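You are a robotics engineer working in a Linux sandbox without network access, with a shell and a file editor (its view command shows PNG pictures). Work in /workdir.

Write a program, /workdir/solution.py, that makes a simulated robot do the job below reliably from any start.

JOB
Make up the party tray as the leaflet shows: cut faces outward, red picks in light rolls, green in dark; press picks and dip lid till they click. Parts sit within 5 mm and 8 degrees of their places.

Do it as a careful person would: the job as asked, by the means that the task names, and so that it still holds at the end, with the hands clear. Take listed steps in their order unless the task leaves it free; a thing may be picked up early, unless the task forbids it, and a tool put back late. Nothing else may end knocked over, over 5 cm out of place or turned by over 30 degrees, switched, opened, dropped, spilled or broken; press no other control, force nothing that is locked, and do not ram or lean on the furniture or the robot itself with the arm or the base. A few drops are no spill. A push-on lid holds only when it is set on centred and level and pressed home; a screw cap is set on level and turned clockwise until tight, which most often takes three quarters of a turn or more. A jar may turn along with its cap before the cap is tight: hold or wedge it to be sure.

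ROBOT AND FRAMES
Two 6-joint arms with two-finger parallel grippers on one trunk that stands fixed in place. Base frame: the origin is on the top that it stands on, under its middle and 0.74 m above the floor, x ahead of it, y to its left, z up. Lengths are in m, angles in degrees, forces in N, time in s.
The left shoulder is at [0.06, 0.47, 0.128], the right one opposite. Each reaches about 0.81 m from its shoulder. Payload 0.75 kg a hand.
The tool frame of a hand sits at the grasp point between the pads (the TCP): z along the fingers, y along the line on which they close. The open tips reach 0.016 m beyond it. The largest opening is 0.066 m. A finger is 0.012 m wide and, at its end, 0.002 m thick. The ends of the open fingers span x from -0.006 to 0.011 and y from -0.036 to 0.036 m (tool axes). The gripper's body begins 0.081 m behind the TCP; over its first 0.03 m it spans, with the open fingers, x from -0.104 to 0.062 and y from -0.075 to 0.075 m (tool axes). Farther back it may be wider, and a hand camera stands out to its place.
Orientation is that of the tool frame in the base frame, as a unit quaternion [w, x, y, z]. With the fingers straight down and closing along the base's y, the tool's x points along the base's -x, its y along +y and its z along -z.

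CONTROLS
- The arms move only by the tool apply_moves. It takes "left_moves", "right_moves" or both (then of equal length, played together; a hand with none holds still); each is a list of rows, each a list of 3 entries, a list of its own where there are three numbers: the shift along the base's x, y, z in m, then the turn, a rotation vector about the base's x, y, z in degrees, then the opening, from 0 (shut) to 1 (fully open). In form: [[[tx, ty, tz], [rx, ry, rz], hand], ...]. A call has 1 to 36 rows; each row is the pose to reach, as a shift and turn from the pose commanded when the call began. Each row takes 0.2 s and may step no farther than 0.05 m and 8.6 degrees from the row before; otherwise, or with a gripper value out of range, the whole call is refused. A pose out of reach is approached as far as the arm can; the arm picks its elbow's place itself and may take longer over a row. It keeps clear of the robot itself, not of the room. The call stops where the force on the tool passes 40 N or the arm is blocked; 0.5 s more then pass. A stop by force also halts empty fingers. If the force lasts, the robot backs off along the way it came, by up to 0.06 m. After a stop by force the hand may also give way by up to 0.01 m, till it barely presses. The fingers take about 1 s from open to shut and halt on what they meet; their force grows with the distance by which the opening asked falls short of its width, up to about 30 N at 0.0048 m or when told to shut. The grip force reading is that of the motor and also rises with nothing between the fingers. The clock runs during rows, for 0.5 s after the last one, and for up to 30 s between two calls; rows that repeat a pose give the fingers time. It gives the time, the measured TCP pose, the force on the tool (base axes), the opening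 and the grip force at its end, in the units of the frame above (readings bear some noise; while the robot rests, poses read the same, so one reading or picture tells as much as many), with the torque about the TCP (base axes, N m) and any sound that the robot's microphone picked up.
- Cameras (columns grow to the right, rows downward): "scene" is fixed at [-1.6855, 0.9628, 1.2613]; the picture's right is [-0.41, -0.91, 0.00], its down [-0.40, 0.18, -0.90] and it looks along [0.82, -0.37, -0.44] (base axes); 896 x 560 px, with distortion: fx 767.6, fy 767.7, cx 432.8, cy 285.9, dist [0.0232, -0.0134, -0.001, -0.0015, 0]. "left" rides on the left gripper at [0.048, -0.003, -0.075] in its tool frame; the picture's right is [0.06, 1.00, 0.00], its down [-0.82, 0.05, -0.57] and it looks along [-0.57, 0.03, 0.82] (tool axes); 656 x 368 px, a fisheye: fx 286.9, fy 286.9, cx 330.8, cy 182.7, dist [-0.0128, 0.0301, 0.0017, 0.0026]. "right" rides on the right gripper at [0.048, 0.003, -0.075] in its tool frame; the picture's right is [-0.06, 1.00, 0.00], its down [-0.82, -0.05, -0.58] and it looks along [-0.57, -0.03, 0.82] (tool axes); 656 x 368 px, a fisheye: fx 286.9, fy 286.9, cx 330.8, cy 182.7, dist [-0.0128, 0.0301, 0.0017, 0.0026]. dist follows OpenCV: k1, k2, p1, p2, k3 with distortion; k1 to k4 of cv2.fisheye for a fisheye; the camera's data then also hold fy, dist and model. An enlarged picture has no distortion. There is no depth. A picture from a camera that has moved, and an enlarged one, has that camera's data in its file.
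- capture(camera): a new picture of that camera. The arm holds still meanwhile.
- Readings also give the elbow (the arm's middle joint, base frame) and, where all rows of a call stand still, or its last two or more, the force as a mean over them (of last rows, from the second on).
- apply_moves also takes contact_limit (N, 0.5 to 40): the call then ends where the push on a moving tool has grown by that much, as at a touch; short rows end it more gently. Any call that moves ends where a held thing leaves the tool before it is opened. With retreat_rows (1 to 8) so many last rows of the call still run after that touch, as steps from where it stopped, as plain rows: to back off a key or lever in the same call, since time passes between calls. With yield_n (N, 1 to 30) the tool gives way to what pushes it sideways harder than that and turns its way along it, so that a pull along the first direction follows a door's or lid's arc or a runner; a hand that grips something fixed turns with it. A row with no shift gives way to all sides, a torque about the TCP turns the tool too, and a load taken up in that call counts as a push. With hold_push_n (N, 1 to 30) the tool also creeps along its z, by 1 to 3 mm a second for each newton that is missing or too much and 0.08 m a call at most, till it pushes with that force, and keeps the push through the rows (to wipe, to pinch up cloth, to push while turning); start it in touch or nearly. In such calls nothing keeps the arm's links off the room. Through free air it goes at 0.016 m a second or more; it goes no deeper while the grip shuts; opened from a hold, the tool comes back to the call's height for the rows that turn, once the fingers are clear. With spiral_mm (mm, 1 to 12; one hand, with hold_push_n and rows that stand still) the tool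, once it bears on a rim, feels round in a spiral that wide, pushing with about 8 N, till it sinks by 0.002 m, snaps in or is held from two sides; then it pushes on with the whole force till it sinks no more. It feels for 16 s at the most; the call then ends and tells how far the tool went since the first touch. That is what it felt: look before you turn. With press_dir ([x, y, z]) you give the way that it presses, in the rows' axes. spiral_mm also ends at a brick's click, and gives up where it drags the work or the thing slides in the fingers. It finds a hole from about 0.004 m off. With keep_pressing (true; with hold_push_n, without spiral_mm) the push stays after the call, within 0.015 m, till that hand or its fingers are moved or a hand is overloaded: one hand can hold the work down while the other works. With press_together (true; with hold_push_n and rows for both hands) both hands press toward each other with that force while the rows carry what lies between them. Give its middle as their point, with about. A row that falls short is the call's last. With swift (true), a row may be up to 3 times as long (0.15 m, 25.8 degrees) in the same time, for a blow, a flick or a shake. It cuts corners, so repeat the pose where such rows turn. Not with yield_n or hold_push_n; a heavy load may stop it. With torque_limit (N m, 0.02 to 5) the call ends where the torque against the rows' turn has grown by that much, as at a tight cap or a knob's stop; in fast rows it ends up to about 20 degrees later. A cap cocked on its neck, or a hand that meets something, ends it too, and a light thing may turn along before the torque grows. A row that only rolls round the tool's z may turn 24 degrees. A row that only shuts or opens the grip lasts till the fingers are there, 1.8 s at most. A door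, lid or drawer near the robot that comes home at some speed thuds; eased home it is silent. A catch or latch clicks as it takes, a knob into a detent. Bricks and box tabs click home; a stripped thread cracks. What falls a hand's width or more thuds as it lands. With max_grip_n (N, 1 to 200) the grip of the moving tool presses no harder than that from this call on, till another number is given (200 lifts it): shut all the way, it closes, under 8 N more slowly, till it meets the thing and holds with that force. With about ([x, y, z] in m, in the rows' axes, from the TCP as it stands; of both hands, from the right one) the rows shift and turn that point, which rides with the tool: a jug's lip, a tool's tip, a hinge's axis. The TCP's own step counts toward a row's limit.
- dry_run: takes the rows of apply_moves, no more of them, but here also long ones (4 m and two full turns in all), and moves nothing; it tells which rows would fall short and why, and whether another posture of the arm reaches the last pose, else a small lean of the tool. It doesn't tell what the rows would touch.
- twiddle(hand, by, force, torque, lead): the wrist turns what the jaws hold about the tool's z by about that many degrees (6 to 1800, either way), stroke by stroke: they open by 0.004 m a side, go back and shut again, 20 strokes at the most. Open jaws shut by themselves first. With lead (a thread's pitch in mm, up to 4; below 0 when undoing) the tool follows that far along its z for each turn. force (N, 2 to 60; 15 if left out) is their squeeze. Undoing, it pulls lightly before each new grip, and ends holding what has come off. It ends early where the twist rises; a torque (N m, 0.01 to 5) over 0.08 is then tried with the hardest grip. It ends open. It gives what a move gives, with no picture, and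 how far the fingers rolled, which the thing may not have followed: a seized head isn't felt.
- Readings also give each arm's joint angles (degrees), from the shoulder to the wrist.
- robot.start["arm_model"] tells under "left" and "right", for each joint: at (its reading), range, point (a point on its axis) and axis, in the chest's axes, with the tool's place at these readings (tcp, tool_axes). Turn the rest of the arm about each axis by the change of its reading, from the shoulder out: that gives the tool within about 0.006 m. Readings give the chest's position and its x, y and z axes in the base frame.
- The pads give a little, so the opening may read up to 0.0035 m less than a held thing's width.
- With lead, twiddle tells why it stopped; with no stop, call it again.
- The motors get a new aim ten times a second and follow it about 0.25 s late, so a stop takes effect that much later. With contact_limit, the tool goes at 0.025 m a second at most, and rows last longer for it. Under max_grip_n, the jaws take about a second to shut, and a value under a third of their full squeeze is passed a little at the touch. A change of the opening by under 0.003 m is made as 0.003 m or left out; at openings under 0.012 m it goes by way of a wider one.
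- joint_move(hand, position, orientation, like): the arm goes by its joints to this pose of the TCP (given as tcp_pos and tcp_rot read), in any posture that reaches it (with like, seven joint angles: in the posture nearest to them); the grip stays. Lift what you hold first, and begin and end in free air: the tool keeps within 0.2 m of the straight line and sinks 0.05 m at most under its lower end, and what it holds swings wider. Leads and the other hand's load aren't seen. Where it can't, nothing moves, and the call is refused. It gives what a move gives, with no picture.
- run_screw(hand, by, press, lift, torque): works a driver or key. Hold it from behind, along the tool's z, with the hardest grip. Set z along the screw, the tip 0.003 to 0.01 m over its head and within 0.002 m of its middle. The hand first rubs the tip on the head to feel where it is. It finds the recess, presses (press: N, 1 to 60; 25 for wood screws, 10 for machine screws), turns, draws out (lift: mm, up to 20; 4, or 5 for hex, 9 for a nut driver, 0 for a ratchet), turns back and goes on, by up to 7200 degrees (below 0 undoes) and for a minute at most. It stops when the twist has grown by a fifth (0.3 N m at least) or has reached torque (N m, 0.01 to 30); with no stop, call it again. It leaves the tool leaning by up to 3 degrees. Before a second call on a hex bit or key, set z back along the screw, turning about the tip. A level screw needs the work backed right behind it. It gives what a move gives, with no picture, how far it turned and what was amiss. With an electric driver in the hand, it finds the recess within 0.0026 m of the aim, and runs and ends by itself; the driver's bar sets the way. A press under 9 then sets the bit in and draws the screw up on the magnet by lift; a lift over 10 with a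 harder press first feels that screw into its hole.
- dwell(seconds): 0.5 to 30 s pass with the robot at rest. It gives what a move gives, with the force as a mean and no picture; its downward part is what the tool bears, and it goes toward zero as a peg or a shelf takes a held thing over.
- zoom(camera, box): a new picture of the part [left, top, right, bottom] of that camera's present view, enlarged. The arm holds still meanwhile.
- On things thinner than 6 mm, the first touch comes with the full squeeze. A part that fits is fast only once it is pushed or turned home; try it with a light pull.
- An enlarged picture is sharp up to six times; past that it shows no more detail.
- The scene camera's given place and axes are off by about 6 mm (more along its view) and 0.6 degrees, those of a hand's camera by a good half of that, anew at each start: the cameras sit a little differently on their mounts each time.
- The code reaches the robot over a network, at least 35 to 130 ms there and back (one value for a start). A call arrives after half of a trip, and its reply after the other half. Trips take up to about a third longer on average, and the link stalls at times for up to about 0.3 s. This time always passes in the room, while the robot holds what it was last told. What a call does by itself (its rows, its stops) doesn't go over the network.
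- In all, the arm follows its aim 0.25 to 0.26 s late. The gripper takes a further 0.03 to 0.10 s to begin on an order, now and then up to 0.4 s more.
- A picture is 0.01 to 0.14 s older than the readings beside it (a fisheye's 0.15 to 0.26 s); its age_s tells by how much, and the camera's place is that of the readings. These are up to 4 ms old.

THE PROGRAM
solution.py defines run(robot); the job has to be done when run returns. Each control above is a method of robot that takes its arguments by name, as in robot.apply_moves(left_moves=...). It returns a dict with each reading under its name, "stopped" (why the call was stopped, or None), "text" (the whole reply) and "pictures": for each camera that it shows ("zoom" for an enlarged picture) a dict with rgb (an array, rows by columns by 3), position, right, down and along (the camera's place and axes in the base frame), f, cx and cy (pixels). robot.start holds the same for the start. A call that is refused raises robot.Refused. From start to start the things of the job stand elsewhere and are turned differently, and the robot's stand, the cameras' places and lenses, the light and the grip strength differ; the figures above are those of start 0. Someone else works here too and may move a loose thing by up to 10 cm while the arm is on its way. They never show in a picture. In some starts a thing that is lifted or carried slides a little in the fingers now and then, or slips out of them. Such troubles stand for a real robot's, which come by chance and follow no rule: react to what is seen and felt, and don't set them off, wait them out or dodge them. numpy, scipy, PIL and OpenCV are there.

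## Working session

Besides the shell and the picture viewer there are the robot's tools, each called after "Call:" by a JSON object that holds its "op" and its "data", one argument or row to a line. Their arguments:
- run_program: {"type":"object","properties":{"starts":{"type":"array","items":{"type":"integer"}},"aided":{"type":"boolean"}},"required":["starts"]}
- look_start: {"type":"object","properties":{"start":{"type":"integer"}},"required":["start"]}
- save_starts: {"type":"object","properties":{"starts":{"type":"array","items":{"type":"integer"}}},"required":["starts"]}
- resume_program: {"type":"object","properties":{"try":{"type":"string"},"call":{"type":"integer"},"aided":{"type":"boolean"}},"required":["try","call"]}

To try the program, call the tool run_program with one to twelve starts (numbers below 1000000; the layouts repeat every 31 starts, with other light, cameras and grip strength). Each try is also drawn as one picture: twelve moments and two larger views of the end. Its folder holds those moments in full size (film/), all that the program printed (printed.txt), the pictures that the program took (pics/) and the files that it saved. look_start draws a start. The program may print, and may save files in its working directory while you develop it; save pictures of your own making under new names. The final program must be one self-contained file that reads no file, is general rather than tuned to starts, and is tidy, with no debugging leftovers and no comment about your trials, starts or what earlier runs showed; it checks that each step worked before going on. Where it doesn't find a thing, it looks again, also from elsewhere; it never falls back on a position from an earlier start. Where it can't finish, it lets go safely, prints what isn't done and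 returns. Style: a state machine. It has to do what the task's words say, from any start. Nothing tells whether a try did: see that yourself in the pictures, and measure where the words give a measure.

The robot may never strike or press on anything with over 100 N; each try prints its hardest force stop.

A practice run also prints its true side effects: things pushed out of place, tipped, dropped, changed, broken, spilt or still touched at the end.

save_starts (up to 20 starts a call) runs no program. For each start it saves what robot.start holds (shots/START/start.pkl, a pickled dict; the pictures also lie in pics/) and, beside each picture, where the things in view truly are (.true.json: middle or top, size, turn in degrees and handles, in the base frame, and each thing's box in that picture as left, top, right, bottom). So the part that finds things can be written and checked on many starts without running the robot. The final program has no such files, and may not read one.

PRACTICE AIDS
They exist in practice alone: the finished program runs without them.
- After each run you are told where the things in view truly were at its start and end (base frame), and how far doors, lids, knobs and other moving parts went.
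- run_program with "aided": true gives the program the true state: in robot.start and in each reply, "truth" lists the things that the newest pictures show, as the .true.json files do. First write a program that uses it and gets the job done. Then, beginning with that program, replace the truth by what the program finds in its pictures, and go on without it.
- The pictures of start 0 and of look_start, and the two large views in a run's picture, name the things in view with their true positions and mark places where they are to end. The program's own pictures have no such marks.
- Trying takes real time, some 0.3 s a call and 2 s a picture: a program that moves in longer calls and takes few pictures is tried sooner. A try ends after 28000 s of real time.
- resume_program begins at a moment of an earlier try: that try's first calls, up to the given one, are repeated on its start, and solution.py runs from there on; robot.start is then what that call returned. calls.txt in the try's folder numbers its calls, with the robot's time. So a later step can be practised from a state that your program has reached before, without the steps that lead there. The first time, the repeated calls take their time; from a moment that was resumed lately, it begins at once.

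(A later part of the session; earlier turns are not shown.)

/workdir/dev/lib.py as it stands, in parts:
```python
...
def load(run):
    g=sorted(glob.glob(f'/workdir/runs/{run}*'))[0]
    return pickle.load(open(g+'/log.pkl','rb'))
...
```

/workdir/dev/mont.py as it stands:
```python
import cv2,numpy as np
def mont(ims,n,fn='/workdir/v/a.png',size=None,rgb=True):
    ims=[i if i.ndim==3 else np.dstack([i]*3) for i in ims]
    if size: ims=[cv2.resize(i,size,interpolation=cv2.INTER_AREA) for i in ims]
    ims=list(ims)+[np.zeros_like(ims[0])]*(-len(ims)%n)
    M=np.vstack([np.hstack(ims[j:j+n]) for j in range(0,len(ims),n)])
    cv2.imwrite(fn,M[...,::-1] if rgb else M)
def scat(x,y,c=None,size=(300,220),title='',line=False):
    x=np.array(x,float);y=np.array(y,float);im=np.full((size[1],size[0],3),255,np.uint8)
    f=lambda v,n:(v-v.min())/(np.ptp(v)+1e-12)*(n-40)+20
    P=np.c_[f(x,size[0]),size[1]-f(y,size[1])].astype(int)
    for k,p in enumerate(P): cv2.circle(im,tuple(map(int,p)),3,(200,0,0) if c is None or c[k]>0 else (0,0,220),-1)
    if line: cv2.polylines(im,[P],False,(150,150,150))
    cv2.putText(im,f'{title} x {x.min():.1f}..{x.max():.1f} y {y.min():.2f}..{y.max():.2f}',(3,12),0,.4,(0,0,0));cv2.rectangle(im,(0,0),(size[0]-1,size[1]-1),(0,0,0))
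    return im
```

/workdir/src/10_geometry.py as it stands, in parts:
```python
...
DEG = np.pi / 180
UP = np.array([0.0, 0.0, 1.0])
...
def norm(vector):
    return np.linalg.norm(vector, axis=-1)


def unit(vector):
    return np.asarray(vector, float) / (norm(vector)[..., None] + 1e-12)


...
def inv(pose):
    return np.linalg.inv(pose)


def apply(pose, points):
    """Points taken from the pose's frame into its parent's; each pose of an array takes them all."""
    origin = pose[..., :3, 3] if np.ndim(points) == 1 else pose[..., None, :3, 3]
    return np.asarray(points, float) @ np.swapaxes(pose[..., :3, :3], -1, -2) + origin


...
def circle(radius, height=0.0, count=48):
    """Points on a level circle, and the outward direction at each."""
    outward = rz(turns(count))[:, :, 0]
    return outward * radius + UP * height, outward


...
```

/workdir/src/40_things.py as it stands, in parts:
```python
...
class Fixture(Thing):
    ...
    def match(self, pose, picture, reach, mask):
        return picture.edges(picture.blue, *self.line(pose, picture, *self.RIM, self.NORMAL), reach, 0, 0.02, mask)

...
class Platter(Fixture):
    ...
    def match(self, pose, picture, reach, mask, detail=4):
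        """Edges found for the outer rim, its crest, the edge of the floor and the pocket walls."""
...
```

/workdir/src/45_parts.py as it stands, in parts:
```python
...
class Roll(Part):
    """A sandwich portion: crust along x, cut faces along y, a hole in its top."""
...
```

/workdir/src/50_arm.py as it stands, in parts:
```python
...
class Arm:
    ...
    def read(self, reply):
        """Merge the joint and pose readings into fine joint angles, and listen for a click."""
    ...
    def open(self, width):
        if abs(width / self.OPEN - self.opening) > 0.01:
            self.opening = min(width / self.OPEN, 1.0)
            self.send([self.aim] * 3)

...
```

View /workdir/v/a.png

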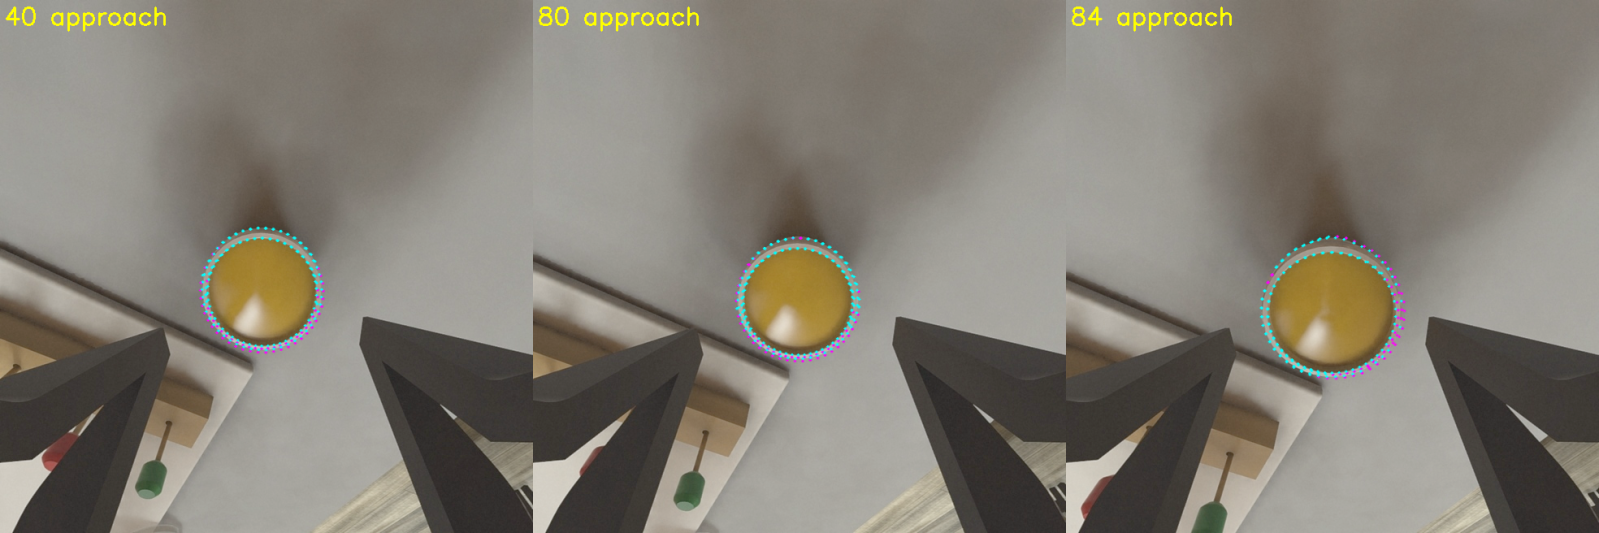

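```bash
cd /workdir && for s in 3 4 8 1; do echo "--- $s"; awk '/===== .*dip lid/,/===== .*light/' runs/022_start$s/out.txt | grep -v platter | cut -c1-100 | paste -sd'|' | sed 's/  */ /g; s/fit dip lid //g'; done; cat > dev/stat.py <<'E'
import sys,re,glob,numpy as np,collections
np.set_printoptions(suppress=True,precision=2,linewidth=150)
S=collections.defaultdict(list)
for f in sorted(sum((glob.glob(f'/workdir/runs/{a}*/out.txt') for a in sys.argv[1:]),[])):
    kind=st=''
    for l in open(f):
        if l.startswith('====='): kind=l.split()[3]
        elif re.match(r'[A-Z_]+ #',l): st=l.split()[0]
        m=re.match(r'\s+(trim|land|press) (\d+) (\[.*?\])',l)
        if m: e=eval(m[3]);S[st,m[1],kind].append([int(m[2]),np.hypot(*e[:2]),e[2],abs(e[2]),np.linalg.norm(e[3:])])
        m=re.match(r'\s+seated (\[.*?\])',l)
        if m: e=eval(m[1]);S['CHECK','seated',kind].append([0,np.hypot(*e[:2]),e[2],abs(e[2]),max(e[3],abs(e[4]))])
        m=re.match(r'\s+fit (\w+ ?\w*) ([\d.]+)/(\d+) (\[.*?\])',l)
        if m: e=eval(m[4]);S[st,'fit '+m[1].split()[-1],kind].append([1-float(m[2]),np.hypot(*e[:2]),e[2],abs(e[2]),np.linalg.norm(e[3:])])
print('state what part n | calls/miss lateral z |z| angle : mean, then max')
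for k in sorted(S): a=np.array(S[k]);print(*k,len(a),a.mean(0),a.max(0)[[0,1,3,4]])
E
python3 dev/stat.py 022
```

```text
--- 3
===== #60 dip lid right at [0.239, -0.355, 0.015] tilt 0 grip 0 lean 5 cost 0.7 place 1|APPROACH #60 t160| 0.96/79 [0.9, 1.2, -0.2, -0.0, 0.2, -0.0] | 0.98/80 [0.0, 0.1, -0.0, -0.1, 0.2, -0.0] | trim 0 [-0.2, -0.4, -1.3, -0.2, 0.1, -0.2]| 0.94/154 [0.0, -0.2, -0.5, -0.4, 0.5, 0.0] | 0.82/135 [-0.0, 0.2, -0.1, -0.1, 0.2, -0.0] |GRASP #67 t174| trim 1 [-0.7, -0.4, -0.4, 0.1, -0.3, 0.1]| width 0.057|CARRY #71 t182| 0.97/72 [-0.3, 0.1, -0.1, -0.1, -0.2, -0.0] |LINE_UP #77 t201| trim 0 [0.6, -0.6, -0.8, -0.2, -0.2, -0.0]| 0.97/72 [0.0, 0.0, 0.1, -0.2, -0.2, -0.0] |SET_DOWN #80 t206| land 1 [0.5, 0.9, 1.1, 0.1, 0.1, -0.1] [2.7, 2.8, 8.3] False|CHECK #82 t210| 1.00/82 [-0.7, 0.2, -0.2, -0.1, 0.5, 36.5] | seated [-1.1, -0.1, 1.0, 0.5, 0.0] True False|PRESS #84 t211| 0.88/77 [0.5, -0.7, 0.8, 0.0, -0.6, 0.0] | trim 2 [-0.4, 0.2, 0.7, 0.1, -0.1, -0.2]| land 2 [0.5, 0.0, -0.3, -0.1, -0.1, -0.3] [-2.8, 4.3, 1.8] False| >> 99 heard: snap| press 5 [0.4, -0.7, -1.6, -0.0, -0.1, 0.0] True|CHECK #101 t252| 0.91/83 [0.3, -0.4, 0.7, 0.0, -0.5, 0.1] | seated [0.1, 0.6, 0.7, 0.5, 0.0] True True|===== #104 light roll left at [0.465, 0.489, 0.037] tilt 1 grip 0 lean 0 cost 0.0 place 2
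--- 4
===== #59 dip lid right at [0.396, -0.381, 0.015] tilt 0 grip 0 lean 5 cost 0.7 place 1|APPROACH #59 t161| 0.94/77 [1.1, 1.0, -1.7, -0.0, 0.1, 0.0] | 0.74/62 [0.2, -0.4, -0.1, -0.2, 0.1, 0.0] | trim 1 [0.8, 0.8, 0.2, 0.1, -0.3, 0.1]| 0.92/155 [-0.3, 0.5, -1.6, 0.3, -0.2, 0.0] | 0.77/131 [0.0, -0.6, -0.1, -0.3, 0.2, -0.0] |GRASP #67 t175| trim 0 [-0.4, -0.6, -1.0, -0.1, -0.1, -0.1]| width 0.0569|CARRY #70 t181| 0.89/66 [-0.4, 0.0, -1.0, 0.1, 0.4, 0.0] |LINE_UP #74 t191| trim 0 [-0.7, -0.2, -1.0, -0.0, 0.3, -0.2]| 0.96/69 [0.1, 0.0, -0.2, -0.5, -0.1, -0.0] |SET_DOWN #80 t208| land 2 [-0.1, 0.5, 1.1, 0.1, -0.2, -0.2] [-1.9, -1.1, 5.4] False|CHECK #83 t214| 1.00/82 [0.3, 0.1, 0.3, -0.4, 0.5, 136.5] | seated [0.6, -0.1, 1.4, 0.5, -0.0] True False|PRESS #85 t216| 0.97/87 [-0.4, -0.0, 0.5, 0.0, -0.5, 0.0] | trim 2 [0.2, -0.5, 0.9, -0.1, -0.2, -0.2]| land 1 [2.2, -0.9, -0.4, -0.0, -0.3, -0.1] [1.3, -1.2, 2.6] False| >> 98 heard: snap| press 5 [-0.6, -0.1, -1.4, -0.2, -0.1, 0.1] True|CHECK #100 t251| 0.91/81 [-0.5, -0.1, 0.8, 0.4, 0.3, 0.1] | seated [0.3, 0.7, 0.8, 0.4, -0.0] True True|===== #103 light roll left at [0.406, 0.418, 0.038] tilt 1 grip 0 lean 0 cost 0.0 place 2
--- 8
===== #60 dip lid right at [0.407, -0.527, 0.004] tilt 0 grip 0 lean 5 cost 0.7 place 1|APPROACH #60 t164| 0.95/82 [-0.1, -0.5, 0.9, -0.1, -0.1, -0.0] | 0.98/84 [-0.0, 0.0, -0.0, -0.2, -0.2, 0.0] | trim 0 [-0.3, 0.2, -0.3, 0.2, 0.0, -0.1]| 0.98/167 [0.1, -0.2, 0.1, -0.3, -0.3, -0.0] | 0.98/165 [-0.1, 0.0, -0.0, -0.2, -0.2, -0.0] |GRASP #67 t178| trim 0 [-0.4, -0.2, -0.4, 0.0, -0.2, -0.2]| width 0.0569|CARRY #70 t184| 0.96/72 [-0.1, -0.1, 0.1, 0.1, -0.1, 0.0] |LINE_UP #74 t194| trim 1 [0.3, 0.5, -0.5, 0.1, -0.2, 0.0]| 0.96/72 [0.0, -0.1, -0.1, -0.1, -0.1, 0.0] |SET_DOWN #78 t199| land 2 [0.1, 1.1, 2.7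, 0.3, -0.2, -0.1] [-2.9, -3.8, 7.3] False|CHECK #81 t204| 0.96/81 [0.0, -0.7, -1.4, -1.0, 0.3, 34.1] | seated [0.3, -0.4, 1.4, 0.5, 0.0] True False|PRESS #83 t206| 1.00/84 [0.1, 0.0, 0.0, -0.4, 0.0, -0.0] | trim 0 [0.1, -0.5, -0.4, -0.4, 0.3, -0.1]| land 1 [-0.0, 0.9, 0.1, 0.3, -0.1, 0.1] [2.7, 3.5, 8.0] False| >> 91 heard: snap| press 3 [0.1, -0.3, -1.3, -0.2, 0.2, -0.1] True|CHECK #93 t224| 0.94/83 [-0.2, -0.5, 0.4, 0.5, 0.2, -0.1] | seated [-0.0, -0.0, 0.4, 0.4, 0.0] True True|===== #96 light roll left at [0.269, 0.285, 0.037] tilt 0 grip 0 lean 0 cost 0.0 place 2
--- 1
===== #101 dip lid right at [0.287, -0.469, 0.013] tilt 20 grip 0 lean 10 cost 0.8 place 1|APPROACH #101 t294| 1.00/84 [-0.1, 0.1, 0.7, -4.8, -2.9, -0.3] | 0.81/68 [0.1, -0.4, -0.1, -0.1, -0.0, -0.0] | trim 0 [-0.7, 0.1, 0.3, -0.1, -0.0, -0.1]| 1.00/154 [-0.2, 0.7, -1.4, 0.4, 0.1, 0.0] | 0.85/131 [0.1, -0.5, -0.2, -0.3, -0.0, -0.0] |GRASP #108 t308| trim 0 [-0.4, 0.3, 0.7, -0.1, -0.0, -0.3]| width 0.0567|CARRY #111 t314| 0.98/64 [-0.3, 0.1, -0.1, 0.3, 0.3, -0.0] |LINE_UP #115 t324| trim 2 [1.0, -0.0, 2.7, 0.4, -0.3, 0.0]| 0.98/62 [-0.0, -0.0, -0.1, 0.2, 0.3, -0.0] |SET_DOWN #120 t331| land 2 [-0.1, 1.1, 2.1, 0.4, -0.5, 0.0] [-6.1, -9.3, 5.5] False|CHECK #123 t336| 1.00/70 [0.2, -0.2, -0.6, -0.1, 0.6, -50.1] | seated [-0.6, 0.9, 1.5, 0.1, 0.0] True False|PRESS #125 t338| 1.00/84 [0.1, 0.1, 0.1, 0.2, 0.3, 0.0] | trim 1 [-0.2, -0.1, 1.2, -0.1, 0.0, 0.0]| land 1 [0.7, -0.4, -0.5, -0.2, -0.1, -0.1] [-2.1, -3.2, 1.6] False| >> 135 heard: snap| press 4 [-0.1, 0.2, -1.2, -0.2, -0.2, -0.1] True|CHECK #137 t361| 1.00/86 [-0.1, 0.0, 0.6, -0.1, -0.1, 0.0] | seated [-0.7, 1.0, 0.6, 0.2, 0.0] True True|===== #140 light roll left at [0.423, 0.366, 0.038] tilt 1 grip 0 lean 0 cost 0.0 place 2
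state what part n | calls/miss lateral z |z| angle : mean, then max
APPROACH fit cup cup 18 [ 0.15  0.83 -0.15  0.62  0.75] [0.57 2.06 2.9  1.65]
APPROACH fit lid lid 16 [ 0.09  0.48 -0.27  0.48  0.62] [0.26 1.5  1.7  5.62]
APPROACH fit pick pick 96 [ 0.09  0.61 -0.02  0.29  0.14] [0.49 5.98 1.9  0.58]
APPROACH fit roll roll 105 [0.12 0.34 0.36 0.48 0.49] [0.8  4.18 3.2  8.96]
APPROACH trim cup 4 [0.75 0.95 0.93 1.02 0.27] [2.   1.53 1.9  0.52]
APPROACH trim lid 4 [ 0.25  0.66 -0.28  0.53  0.25] [1.   1.13 1.3  0.33]
APPROACH trim pick 24 [ 0.58  0.63 -0.1   0.64  0.27] [2.   1.22 1.4  0.46]
APPROACH trim roll 26 [ 0.58  0.81 -0.32  0.65  0.28] [2.   1.39 1.3  0.75]
CARRY fit cup cup 4 [ 0.01  0.78 -1.1   1.15  1.47] [0.03 1.08 2.4  3.19]
CARRY fit lid lid 4 [ 0.05  0.29 -0.27  0.33  0.3 ] [0.11 0.4  1.   0.42]
CARRY fit pick pick 24 [0.06 0.85 0.4  1.42 1.75] [0.18 3.31 5.7  6.78]
CARRY fit platter cup 4 [0.08 1.06 1.05 1.05 0.23] [0.1  2.34 1.7  0.37]
CARRY fit platter lid 4 [ 0.07  0.71 -0.07  0.38  0.23] [0.11 1.32 0.6  0.51]
CARRY fit platter pick 24 [0.1  1.23 0.25 0.72 0.13] [0.24 3.86 1.3  0.3 ]
CARRY fit platter roll 24 [0.08 0.89 0.03 0.55 0.12] [0.31 3.14 1.6  0.33]
CARRY fit roll pick 24 [0.15 0.74 0.16 0.18 0.49] [0.42 1.53 0.4  1.36]
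CARRY fit roll roll 26 [0.19 0.75 0.12 1.02 1.27] [0.3  1.49 2.1  3.54]
CHECK fit cup cup 8 [ 0.    0.24 -0.06  0.26  0.17] [0.   0.71 1.1  0.57]
CHECK fit lid lid 8 [ 0.04  0.46  0.08  0.62 32.37] [  0.09   0.73   1.4  136.5 ]
CHECK fit pick pick 25 [0.06 1.36 0.58 0.74 0.09] [0.18 4.3  2.9  0.22]
CHECK fit platter cup 4 [0.05 0.31 0.03 0.27 0.06] [0.06 0.45 0.4  0.14]
CHECK fit platter lid 8 [ 0.07  0.28 -0.01  0.16  0.09] [0.15 0.64 0.3  0.32]
CHECK fit platter pick 25 [ 0.1   0.28 -0.16  0.23  0.1 ] [0.27 0.71 0.9  0.32]
CHECK fit platter roll 24 [ 0.09  0.28 -0.07  0.16  0.12] [0.38 0.89 0.4  0.3 ]
CHECK fit roll pick 25 [0.12 0.86 0.16 0.16 0.38] [0.4  2.86 0.3  1.07]
CHECK fit roll roll 50 [0.2  0.65 0.38 0.45 0.76] [0.39 1.9  2.7  4.49]
CHECK seated cup 4 [ 0.    0.79 -0.05  0.05  0.  ] [0.  1.2 0.1 0. ]
CHECK seated lid 8 [0.   0.74 0.97 0.97 0.39] [0.   1.22 1.5  0.5 ]
CHECK seated pick 25 [ 0.    1.07 -1.77  1.77  0.35] [0.   3.34 4.5  0.8 ]
CHECK seated roll 24 [0.   1.7  0.19 0.19 0.35] [0.   3.06 0.2  1.2 ]
GRASP trim cup 4 [1.25 0.5  0.15 0.3  0.17] [2.   0.67 0.5  0.22]
GRASP trim lid 4 [ 0.25  0.62 -0.28  0.62  0.28] [1.   0.81 1.   0.33]
GRASP trim pick 24 [ 0.5   0.78 -0.22  0.57  0.25] [3.   1.12 1.6  0.51]
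GRASP trim roll 26 [ 0.35  0.6  -0.04  0.5   0.27] [1.   1.17 1.5  0.55]
LINE_UP fit cup cup 5 [ 0.01  0.04 -0.06  0.06  0.21] [0.03 0.1  0.1  0.36]
LINE_UP fit lid lid 4 [ 0.03  0.05 -0.08  0.12  0.32] [0.04 0.1  0.2  0.51]
LINE_UP fit pick pick 31 [ 0.1   0.24 -0.18  0.39  0.28] [0.28 2.44 5.3  0.92]
LINE_UP fit platter cup 5 [0.08 0.37 0.06 0.26 0.22] [0.16 0.5  0.5  0.64]
LINE_UP fit platter lid 4 [ 0.08  0.3  -0.05  0.15  0.22] [0.14 0.36 0.2  0.54]
LINE_UP fit platter pick 31 [0.09 0.49 0.02 0.28 0.1 ] [0.3  1.48 0.7  0.22]
LINE_UP fit platter roll 31 [ 0.08  0.4  -0.04  0.19  0.07] [0.3  2.12 0.5  0.33]
LINE_UP fit roll pick 31 [0.17 0.34 0.16 0.16 0.3 ] [0.35 1.34 0.3  1.  ]
LINE_UP fit roll roll 33 [ 0.2   0.08 -0.02  0.11  0.21] [0.34 0.28 1.1  0.62]
LINE_UP trim cup 5 [0.6  0.99 0.32 0.44 0.26] [2.   1.64 1.1  0.33]
LINE_UP trim lid 4 [0.75 0.79 0.1  1.25 0.34] [2.  1.  2.7 0.5]
LINE_UP trim pick 31 [0.77 0.75 0.3  1.05 0.24] [2.   1.77 3.9  0.62]
LINE_UP trim roll 33 [ 0.76  0.95 -0.25  1.17  0.3 ] [2.   3.89 5.8  0.86]
PRESS fit lid lid 4 [0.04 0.38 0.35 0.35 0.47] [0.12 0.86 0.8  0.6 ]
PRESS fit pick pick 1 [0.04 2.38 0.9  0.9  0.  ] [0.04 2.38 0.9  0.  ]
PRESS fit platter lid 4 [ 0.05  0.82 -1.    1.    0.2 ] [0.1  2.47 1.8  0.36]
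PRESS fit platter pick 1 [ 0.11  0.61 -0.4   0.4   0.1 ] [0.11 0.61 0.4  0.1 ]
PRESS fit roll pick 1 [0.12 0.45 0.1  0.1  0.46] [0.12 0.45 0.1  0.46]
PRESS land lid 4 [ 1.25  1.15 -0.28  0.33  0.31] [2.   2.38 0.5  0.33]
PRESS land pick 1 [1.   0.57 0.5  0.5  0.44] [1.   0.57 0.5  0.44]
PRESS press lid 4 [ 4.25  0.49 -1.37  1.37  0.24] [5.   0.81 1.6  0.3 ]
PRESS press pick 1 [ 3.    0.54 -1.3   1.3   0.41] [3.   0.54 1.3  0.41]
PRESS trim lid 4 [1.25 0.43 0.6  0.8  0.29] [2.   0.54 1.2  0.51]
PRESS trim pick 1 [ 4.    0.3  -0.8   0.8   0.14] [4.   0.3  0.8  0.14]
SET_DOWN land cup 4 [ 1.    0.53 -0.18  0.62  0.32] [1.   0.78 0.9  0.42]
SET_DOWN land lid 4 [1.75 0.94 1.75 1.75 0.37] [2.   1.1  2.7  0.64]
SET_DOWN land pick 48 [ 1.08  0.94 -0.38  1.54  0.34] [ 2.    3.04 17.3   1.97]
SET_DOWN land roll 26 [1.62 1.16 0.83 1.08 0.39] [2.   2.11 2.4  0.81]
SET_DOWN press pick 23 [ 2.65  0.92 -3.15  3.15  0.38] [ 6.    5.22 22.2   2.77]
SET_DOWN trim pick 24 [0.62 0.63 0.78 1.28 0.32] [2.   2.02 3.6  0.89]
```

```bash
cd /workdir && awk '/===== #386/,/===== #437/' runs/022_start3/out.txt | grep -v platter | cut -c1-110; for s in 3 4 8 1; do grep -E '=====|land|press|seated|CARRY|fit (red|green)' runs/022_start$s/out.txt | awk '/=====.*pick/{p=1} p' | awk '/=====/{printf "\n%s %s %s |",$2,$16,$20} /CARRY/{c=1;next} c&&/fit/{printf " inhand %s|",$0;c=0} /land|press|seated/{printf "%s|",$0}' | sed 's/  */ /g; s/fit [a-z]* pick//; s/False//g; s/, /,/g' ; done
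```

```text
===== #386 green pick right at [0.458, -0.391, 0.063] tilt 0 grip 0 lean -25 cost 0.8 place 12
APPROACH #386 t799
   fit green pick 0.54/28 [-5.7, -1.8, 0.9, 0.1, -0.1, 0.0] 
   fit green pick 0.55/29 [-0.1, 0.0, 0.0, 0.1, -0.1, 0.0] 
   trim 1 [0.1, 0.2, 0.3, 0.4, -0.1, 0.0]
   fit green pick 0.51/55 [0.0, -0.1, 0.1, 0.1, -0.1, 0.0] 
   fit green pick 0.51/54 [-0.0, -0.0, 0.0, 0.1, -0.0, 0.0] 
GRASP #393 t818
   trim 1 [-0.3, 0.4, -0.8, 0.0, -0.3, -0.1]
   width 0.0099
CARRY #397 t826
   fit dark roll 0.93/91 [-0.3, 0.2, 0.3, -0.1, 0.2, -0.1] 
   fit green pick 0.84/49 [-0.9, -1.4, 2.0, 3.0, -4.2, -0.3] 
LINE_UP #401 t837
   trim 2 [-0.7, -0.4, -0.4, -0.2, 0.0, 0.2]
   fit dark roll 0.76/71 [0.1, -0.2, 0.2, -0.4, 0.2, -0.9] 
   fit green pick 0.78/45 [-0.1, -0.1, 0.3, 0.0, -0.2, -0.0] 
SET_DOWN #407 t847
   land 1 [1.6, 1.0, -0.7, 0.2, -0.2, 0.0] [0.9, 1.3, 2.3] False
   trim 1 [0.6, 0.2, 1.6, 0.4, -0.0, -0.1]
   land 1 [1.4, 2.7, 17.3, 1.8, -0.8, -0.1] [4.2, 11.0, 8.3] False
   press 6 [-0.5, -5.2, -22.2, -2.5, 1.2, 0.1] False
CHECK #417 t864
   fit dark roll 0.90/76 [1.3, 0.3, 0.2, -0.3, -0.2, -0.1] 
   fit green pick 1.00/55 [-0.2, 4.3, 2.9, -0.0, -0.0, 0.0] 
   seated [1.4, 1.1, -2.0, 0.8, 0.0] True False
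PRESS #419 t866
   fit dark roll 0.88/64 [0.4, 0.2, 0.1, -0.2, -0.1, -0.4] 
   fit green pick 0.96/45 [-0.6, -2.3, 0.9, 0.0, -0.0, 0.0] 
   trim 4 [-0.0, 0.3, -0.8, 0.1, -0.0, -0.1]
   land 1 [-0.4, 0.4, 0.5, -0.3, -0.1, -0.3] [0.7, -1.1, 4.0] False
      >> 432 heard: snap
   press 3 [0.5, 0.2, -1.3, 0.4, -0.1, 0.0] True
CHECK #434 t901
   fit dark roll 0.97/74 [0.1, 0.0, 0.1, -0.2, -0.2, 0.0] 
   fit green pick 0.94/44 [-0.1, 0.6, -0.3, -0.0, -0.0, 0.0] 
   seated [-0.0, 0.1, -0.3, 0.7, 0.0] True True
===== #437 green pick right at [0.454, -0.23, 0.073] tilt 0 grip 0 lean -30 cost 1.0 place 11

#270 cost | inhand  0.95/41 [-0.7,1.2,-2.4,0.9,1.7,0.0] | land 1 [-0.8,-0.7,-3.2,-0.1,0.3,0.2] [1.7,3.9,2.4] | land 1 [1.0,1.6,0.1,0.2,-0.3,0.0] [3.3,7.9,11.2] | press 3 [-0.6,-0.6,-2.0,0.1,0.0,0.0] True| seated [-2.6,-0.4,-1.1,0.3,-0.0] True True|
#298 cost | inhand  0.97/37 [-0.4,-0.0,1.0,-1.6,-1.4,-0.0] | land 1 [1.0,1.1,0.4,0.2,-0.2,-0.1] [0.4,0.6,1.8] | land 1 [-1.2,-1.7,0.1,0.2,-0.3,0.0] [-0.4,-1.3,-2.0] | press 4 [-0.1,0.1,-0.2,-0.1,0.2,0.1] True| seated [0.1,-0.1,-0.5,0.1,0.0] True True|
#327 cost | inhand  0.93/55 [0.5,0.1,-0.3,0.7,0.7,-0.0] | land 1 [0.1,-0.3,-0.7,-0.3,-0.1,0.0] [3.7,5.3,-2.4] | land 1 [1.1,-0.2,0.8,0.3,-0.2,-0.2] [1.0,1.8,3.8] | press 3 [0.1,1.2,-2.0,-0.1,-0.0,-0.1] True| seated [-0.1,1.5,-1.3,0.4,-0.0] True True|
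#354 cost | inhand  0.95/41 [0.8,0.9,-2.2,1.5,0.3,0.0] | land 2 [1.2,1.6,-1.4,0.3,-0.4,0.1] [0.6,-0.4,2.2] | land 1 [0.8,-0.5,-0.0,0.1,-0.0,-0.1] [1.9,2.9,5.8] | press 2 [-0.5,-0.5,-1.1,-0.2,-0.1,-0.1] True| seated [0.7,-0.6,-1.1,0.2,0.0] True True|
#386 cost | inhand  0.84/49 [-0.9,-1.4,2.0,3.0,-4.2,-0.3] | land 1 [1.6,1.0,-0.7,0.2,-0.2,0.0] [0.9,1.3,2.3] | land 1 [1.4,2.7,17.3,1.8,-0.8,-0.1] [4.2,11.0,8.3] | press 6 [-0.5,-5.2,-22.2,-2.5,1.2,0.1] | seated [1.4,1.1,-2.0,0.8,0.0] True | land 1 [-0.4,0.4,0.5,-0.3,-0.1,-0.3] [0.7,-1.1,4.0] | press 3 [0.5,0.2,-1.3,0.4,-0.1,0.0] True| seated [-0.0,0.1,-0.3,0.7,0.0] True True|
#437 cost | inhand  0.93/55 [-0.1,-1.0,0.9,0.3,-0.8,0.0] | land 1 [0.2,0.7,-2.8,-0.1,0.0,0.3] [9.1,11.9,2.1] | land 2 [1.0,0.3,0.8,0.6,-0.4,0.1] [-1.6,-1.4,4.8] | press 2 [0.2,-0.4,-0.8,-0.3,0.3,0.0] True| seated [-1.1,-0.3,-0.6,0.3,0.0] True True|END 519 1093.5 1661 {'calibrate': 4.9,'survey': 53.8,'choose': 5.3,'approach': 7.3,'grasp': 0.0,'carry': 8.6,'line_up': 5.2,'set_down': 0.1,'check': 4.5,'press': 1.3,'inspect': 7.3,'recover': 0.0}|
#261 cost | inhand  0.88/38 [0.4,0.6,-0.3,1.2,-0.6,-0.0] | land 1 [-0.3,-0.1,-2.8,0.1,-0.1,0.0] [1.1,1.6,1.9] | land 1 [-0.1,0.9,-2.0,-0.0,-0.0,-0.1] [1.0,1.7,2.8] | press 2 [-0.2,-0.7,-1.7,-0.2,0.0,0.0] True| seated [-0.3,-0.6,-2.5,0.2,-0.0] True True|
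#285 cost | inhand  0.95/36 [0.1,-0.9,-1.8,-0.4,-0.9,0.0] | land 1 [0.1,0.4,-1.5,-0.1,-0.1,0.1] [1.1,1.2,2.0] | land 1 [-0.1,0.3,-1.2,0.2,0.0,0.0] [1.9,0.8,8.2] True| seated [-0.6,-1.4,-0.6,0.3,0.0] True True|
#309 cost | inhand  0.95/56 [-1.6,-2.9,3.3,-1.7,1.6,0.0] | land 1 [-0.1,-1.0,-3.0,-0.2,0.3,-0.0] [-5.4,-9.6,-1.0] | land 1 [0.3,0.5,0.1,0.2,-0.1,0.1] [0.1,-0.7,-0.5] | press 3 [-0.6,-1.2,-0.9,-0.3,0.3,-0.0] True| seated [0.4,-0.2,-0.9,0.2,-0.0] True True|
#338 cost | inhand  0.89/40 [0.1,0.3,1.6,-1.1,-0.4,-0.0] | land 1 [0.5,-0.8,-2.6,-0.2,-0.0,-0.1] [1.1,1.9,3.1] | land 1 [-0.9,-0.5,0.7,0.0,-0.2,0.2] [0.7,0.5,1.9] | press 2 [0.0,-0.1,-2.6,0.0,0.3,-0.2] True| seated [1.3,-0.3,-2.1,0.2,0.0] True True|
#365 cost | inhand  1.00/61 [-0.8,-0.8,0.9,-0.8,-0.3,-0.0] | land 1 [0.0,-1.1,-6.3,-0.3,0.0,0.0] [2.8,5.1,2.2] | land 1 [0.2,1.2,0.9,0.3,-0.0,0.1] [1.1,3.6,4.6] | press 2 [0.1,-0.2,-1.4,-0.1,-0.2,0.1] True| seated [0.4,-0.2,-0.0,0.3,-0.0] True True|
#394 cost | inhand  1.00/58 [-0.1,-0.1,5.7,-2.0,0.1,-0.0] | land 1 [-0.1,0.2,0.2,0.1,0.1,0.3] [9.1,9.8,-0.1] | land 1 [-0.4,1.3,0.7,0.5,0.0,0.1] [4.5,3.5,7.5] | press 2 [0.8,0.0,-1.6,-0.0,-0.1,-0.2] True| seated [-0.0,0.5,-1.0,0.5,0.0] True True|END 432 907.4 1412 {'calibrate': 5.4,'survey': 44.8,'choose': 5.1,'approach': 7.0,'grasp': 0.0,'carry': 8.3,'line_up': 3.9,'set_down': 0.0,'check': 3.6,'press': 0.6,'inspect': 4.6}|
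#282 cost | inhand  0.93/40 [0.2,0.1,0.2,0.5,2.0,-0.0] | land 2 [1.4,0.9,1.8,0.3,-0.2,-0.2] [8.0,8.0,4.1] | land 1 [0.3,0.1,-0.8,0.1,0.1,0.1] [0.9,1.9,2.5] | press 3 [0.5,0.0,-4.6,-0.1,0.4,-0.1] True| seated [0.4,-1.0,-4.1,0.5,0.0] True True|
#315 cost | inhand  0.91/41 [-0.2,-0.1,0.7,-0.2,-1.5,-0.0] | land 1 [-0.2,0.6,0.8,0.4,0.0,0.2] [5.5,11.0,3.0] | land 1 [-0.0,0.6,-1.8,-0.1,-0.1,-0.1] [0.3,0.6,2.1] | press 3 [-0.1,0.5,-3.9,-0.2,0.1,0.0] True| seated [-1.3,-0.0,-4.5,0.4,0.0] True True|
#342 cost | inhand  1.00/59 [0.1,0.1,-0.5,-1.6,1.1,0.0] | land 1 [-0.2,-0.1,-0.3,0.0,-0.1,0.3] [0.6,0.8,3.4] | land 1 [0.3,0.1,0.2,0.0,-0.3,-0.2] [-3.2,-7.7,2.2] | press 2 [0.3,0.7,-1.6,-0.0,-0.0,0.2] True| seated [-0.4,1.0,-1.6,0.4,-0.0] True True|
#370 cost | inhand  1.00/49 [-0.1,-0.9,1.9,-1.7,1.4,0.0] | land 1 [1.0,0.7,-0.1,0.3,-0.1,-0.2] [-0.2,1.4,1.9] | land 1 [0.5,0.2,-0.4,0.1,-0.0,0.2] [0.1,2.2,4.0] | press 3 [-0.2,0.3,-2.7,-0.3,-0.0,0.1] True| seated [0.3,0.2,-2.0,0.2,-0.0] True True|
#400 cost | inhand  0.97/58 [0.3,0.2,-0.3,-1.8,0.8,-0.0] | land 1 [-0.1,-0.3,0.8,0.1,-0.1,-0.1] [6.3,13.2,1.4] | land 1 [0.2,0.2,0.6,0.4,-0.3,0.2] [0.1,1.1,2.0] | press 3 [-0.5,-0.4,-2.1,-0.6,0.1,-0.1] True| seated [0.0,-0.0,-0.9,0.1,-0.0] True True|
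#425 cost | inhand  0.95/57 [0.2,-0.1,0.3,0.6,-0.3,0.0] | land 1 [-0.3,0.4,0.2,0.3,-0.3,-0.1] [10.2,10.6,1.6] | land 1 [0.5,0.8,1.0,0.3,-0.3,0.0] [1.8,3.9,7.0] | press 2 [0.1,0.3,-1.5,-0.1,0.1,0.0] True| seated [0.4,-0.0,-0.8,0.4,-0.0] True True|END 459 932.7 1451 {'calibrate': 4.7,'survey': 41.1,'choose': 6.4,'approach': 7.7,'grasp': 0.0,'carry': 8.6,'line_up': 4.6,'set_down': 0.0,'check': 3.7,'press': 0.3,'inspect': 4.8}|
#373 cost | inhand  0.93/40 [0.0,-0.0,1.7,-0.0,0.9,0.0] | land 1 [0.4,-0.1,-1.4,-0.1,0.1,-0.1] [0.2,0.2,2.2] | land 1 [-0.8,0.0,-0.4,-0.1,0.1,-0.0] [0.3,-1.0,4.0] | press 3 [-0.4,-0.1,-3.7,-0.2,0.1,0.1] True| seated [-1.3,-0.0,-3.2,0.4,-0.0] True True|
#401 cost | inhand  0.91/31 [-0.8,-0.8,0.9,5.4,-4.1,0.0] | land 1 [0.9,-1.8,-1.7,-0.0,0.0,-0.2] [1.4,0.1,2.3] | land 1 [-0.4,0.4,-0.4,-0.1,0.0,0.2] [-0.1,-1.3,5.5] | press 2 [-0.8,-0.5,-4.0,-0.1,0.2,-0.1] True| seated [0.7,-1.5,-2.9,0.4,0.0] True True|
#428 cost | inhand  0.92/54 [-0.1,0.2,-0.2,-0.8,-0.9,-0.0] | land 1 [0.5,-0.1,0.4,0.1,0.3,0.2] [7.3,11.1,1.3] | land 1 [-1.1,-0.4,-0.3,-0.1,-0.1,0.1] [-0.5,-1.9,1.8] | press 3 [0.5,1.5,-6.6,-0.2,-0.0,-0.0] True| seated [-0.5,-3.3,-4.1,0.5,0.0] True True|
#454 cost | inhand  0.82/36 [-0.5,-1.8,-4.0,-0.0,-0.6,-0.0] | land 1 [0.2,-0.7,-3.6,0.1,0.1,-0.2] [1.5,1.6,1.4] | land 1 [-0.2,0.1,-1.9,-0.1,-0.1,0.5] [-2.1,-4.7,-0.1] | press 2 [-0.7,-0.5,-2.3,-0.3,0.2,0.0] True| seated [0.6,-0.2,-3.3,0.5,-0.0] True True|
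#481 cost | inhand  1.00/61 [0.0,-1.6,-0.2,0.1,-0.3,0.0] | land 1 [-0.9,-0.3,-2.4,-0.4,0.0,0.1] [-4.8,-9.6,-1.5] | land 1 [-0.7,0.0,-0.2,0.2,-0.1,0.2] [-4.3,-6.5,0.1] | press 2 [1.5,1.5,-1.3,-0.1,-0.0,-0.1] True| seated [-1.8,-0.4,-1.2,0.3,-0.0] True True|
#511 cost | inhand  1.00/60 [-0.3,-0.7,0.7,-0.4,-0.4,0.0] | land 2 [-1.0,-1.0,-2.2,-0.3,-0.1,0.1] [-1.4,-1.5,-2.8] | land 1 [0.8,0.8,-0.1,0.1,-0.0,0.1] [1.2,0.4,3.7] | press 2 [0.1,-0.3,-1.6,0.0,0.1,-0.2] True| seated [0.6,0.0,-1.7,0.1,0.0] True True|END 637 1451.7 2061 {'calibrate': 5.2,'survey': 125.7,'choose': 7.5,'approach': 8.7,'recover': 0.0,'grasp': 0.0,'carry': 9.0,'line_up': 4.3,'set_down': 0.0,'check': 3.5,'press': 0.4,'inspect': 8.6}|
```

```bash
cd /workdir && cat > dev/g7.py <<'E'
exec(open('/workdir/dev/lib.py').read())
for run in sys.argv[1:]:
    LOG,_=load(run);print(run)
    for k,l in enumerate(LOG):
        th=[t for t in l.get('things',[]) if 'roll' in t['name']]
        if l['tag']=='check' and len(th)==2 and l['things'][0]['name']=='platter' and not any('pick' in t['name'] for t in l['things']):
            tool=l['camera']@inv(l['mount']);x=unit(tool[:3,0]*[1,1,0]);y=np.cross(x,UP)
            pl=l['things'][0]['after'];ps=apply(pl,circle(.088,0,6)[0]);a=th[0]['before'];c=ps[np.argmin(norm(ps-a[:3,3]))]
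            R=np.array([x,y]);f=lambda p:(R@(apply(p,Roll.HUB)-c)*1e3).round(1)
            out=unit((c-pl[:3,3])*[1,1,0]);arm=unit((c-[.06,.47 if l['side']=='left' else -.47,0])*[1,1,0])
            print(l['call'],th[0]['name'][:5],l['side'][0],'lean',round(np.arcsin(tool[:3,2]@x)/DEG),'out',(R@out).round(1),'arm',(R@arm).round(1),'released',f(a),'foot',(R@(a[:3,3]-c)*1e3).round(1),'free',f(th[0]['after']),'bedded',f(th[1]['after']))
E
python3 dev/g7.py 022_start3 022_start4 022_start8 022_start1
```

```text
022_start3
125 light l lean -1 out [ 0. -1.] arm [-0.9  0.4] released [-1.  -0.1] foot [-1. -0.] free [-1.7 -0.1] bedded [-2.4 -0.5]
149 light l lean 0 out [-0.  1.] arm [-0.9 -0.3] released [-1.3 -1.2] foot [-1.4 -1.3] free [-1.3 -1.4] bedded [-2.1 -1.3]
182 light l lean -16 out [-1. -0.] arm [-1.  0.] released [-0.6 -1.4] foot [-0.8 -1.5] free [-0.1 -0.8] bedded [-0.9 -0.8]
206 dark  l lean -2 out [0. 1.] arm [-0. -1.] released [-0.5 -0.2] foot [-0.5 -0.2] free [-1.3  0.3] bedded [-0.7  0.2]
228 dark  l lean 4 out [-0.  1.] arm [0.8 0.6] released [-0.9 -0.3] foot [-0.9 -0.3] free [-1.  -0.3] bedded [-1.  -0.4]
259 dark  l lean 9 out [ 0. -1.] arm [ 0.8 -0.6] released [-0.6  1. ] foot [-0.5  1. ] free [-1.  1.] bedded [-1.  1.]
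022_start4
129 light l lean 4 out [-0. -1.] arm [-0.9  0.4] released [-1.2  0. ] foot [-1.2  0. ] free [-2.   0.2] bedded [-3.  0.]
151 light l lean -1 out [0. 1.] arm [-0.9 -0.4] released [ 0.7 -0.1] foot [ 0.6 -0.1] free [0.4 1.5] bedded [-0.3 -0.1]
174 light l lean -21 out [-1.  0.] arm [-1.  0.] released [-1.  -0.5] foot [-1.2 -0.4] free [-0.6 -0.7] bedded [-1.5 -0.6]
200 dark  l lean 0 out [ 0. -1.] arm [0. 1.] released [-0.3  0.8] foot [-0.3  0.9] free [-0.9  0.4] bedded [-0.9  0.6]
224 dark  l lean 10 out [0. 1.] arm [0.8 0.6] released [ 1.6 -0.8] foot [ 1.8 -0.9] free [ 0.8 -0.8] bedded [ 0.9 -0.6]
250 dark  l lean 9 out [ 0. -1.] arm [ 0.8 -0.6] released [ 1.4 -1. ] foot [ 1.8 -1.2] free [ 1.5 -0.8] bedded [ 1.5 -0.6]
022_start8
119 light l lean 1 out [-0. -1.] arm [-0.9  0.5] released [-0.9  0.5] foot [-1.1  0.7] free [-2.1  0.9] bedded [-2.9  0.6]
142 light l lean 2 out [0. 1.] arm [-1.  -0.2] released [-0.9  0.4] foot [-1.   0.5] free [-1.4  0.4] bedded [-2.2  0.3]
194 light r lean 1 out [ 0. -1.] arm [-0.9  0.3] released [-1.4  1. ] foot [-1.7  1.2] free [-1.9  1.3] bedded [-2.   1.2]
221 dark  l lean 0 out [-0. -1.] arm [0.2 1. ] released [0.2 0.9] foot [0.3 1.1] free [-0.1  0.9] bedded [-0.1  1. ]
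246 dark  l lean 15 out [0. 1.] arm [0.9 0.5] released [1.  1.7] foot [1.1 1.8] free [0.3 1.8] bedded [0.  1.7]
271 dark  l lean -25 out [0. 1.] arm [-0.7  0.7] released [-0.3  0.4] foot [-0.5  0.5] free [-0.1  0.7] bedded [-0.7  0.4]
022_start1
167 light l lean 1 out [ 0. -1.] arm [-0.9  0.4] released [-0.5  1.6] foot [-0.6  1.8] free [-1.5  1.2] bedded [-2.3  1.2]
190 light l lean -1 out [-0.  1.] arm [-1.  -0.3] released [-0.6 -0.9] foot [-0.7 -1. ] free [-0.8 -1.1] bedded [-1.1 -1.1]
278 light r lean 1 out [ 0. -1.] arm [-1.   0.3] released [-0.9 -0.3] foot [-1.1 -0.3] free [-1.9 -0.3] bedded [-2.3 -0.2]
306 dark  l lean 4 out [0. 1.] arm [-0.1 -1. ] released [ 0.5 -1.8] foot [ 0.5 -2. ] free [ 0.  -1.6] bedded [-0.7 -1.7]
335 dark  l lean -20 out [ 0. -1.] arm [-0.8 -0.5] released [-2.  -1.2] foot [-2.2 -1.3] free [-1.9 -0.8] bedded [-2.4 -0.6]
362 dark  l lean -25 out [0. 1.] arm [-0.8  0.7] released [-0.3  0.5] foot [-0.3  0.5] free [-1.2 -0.2] bedded [-0.8 -0.4]
```

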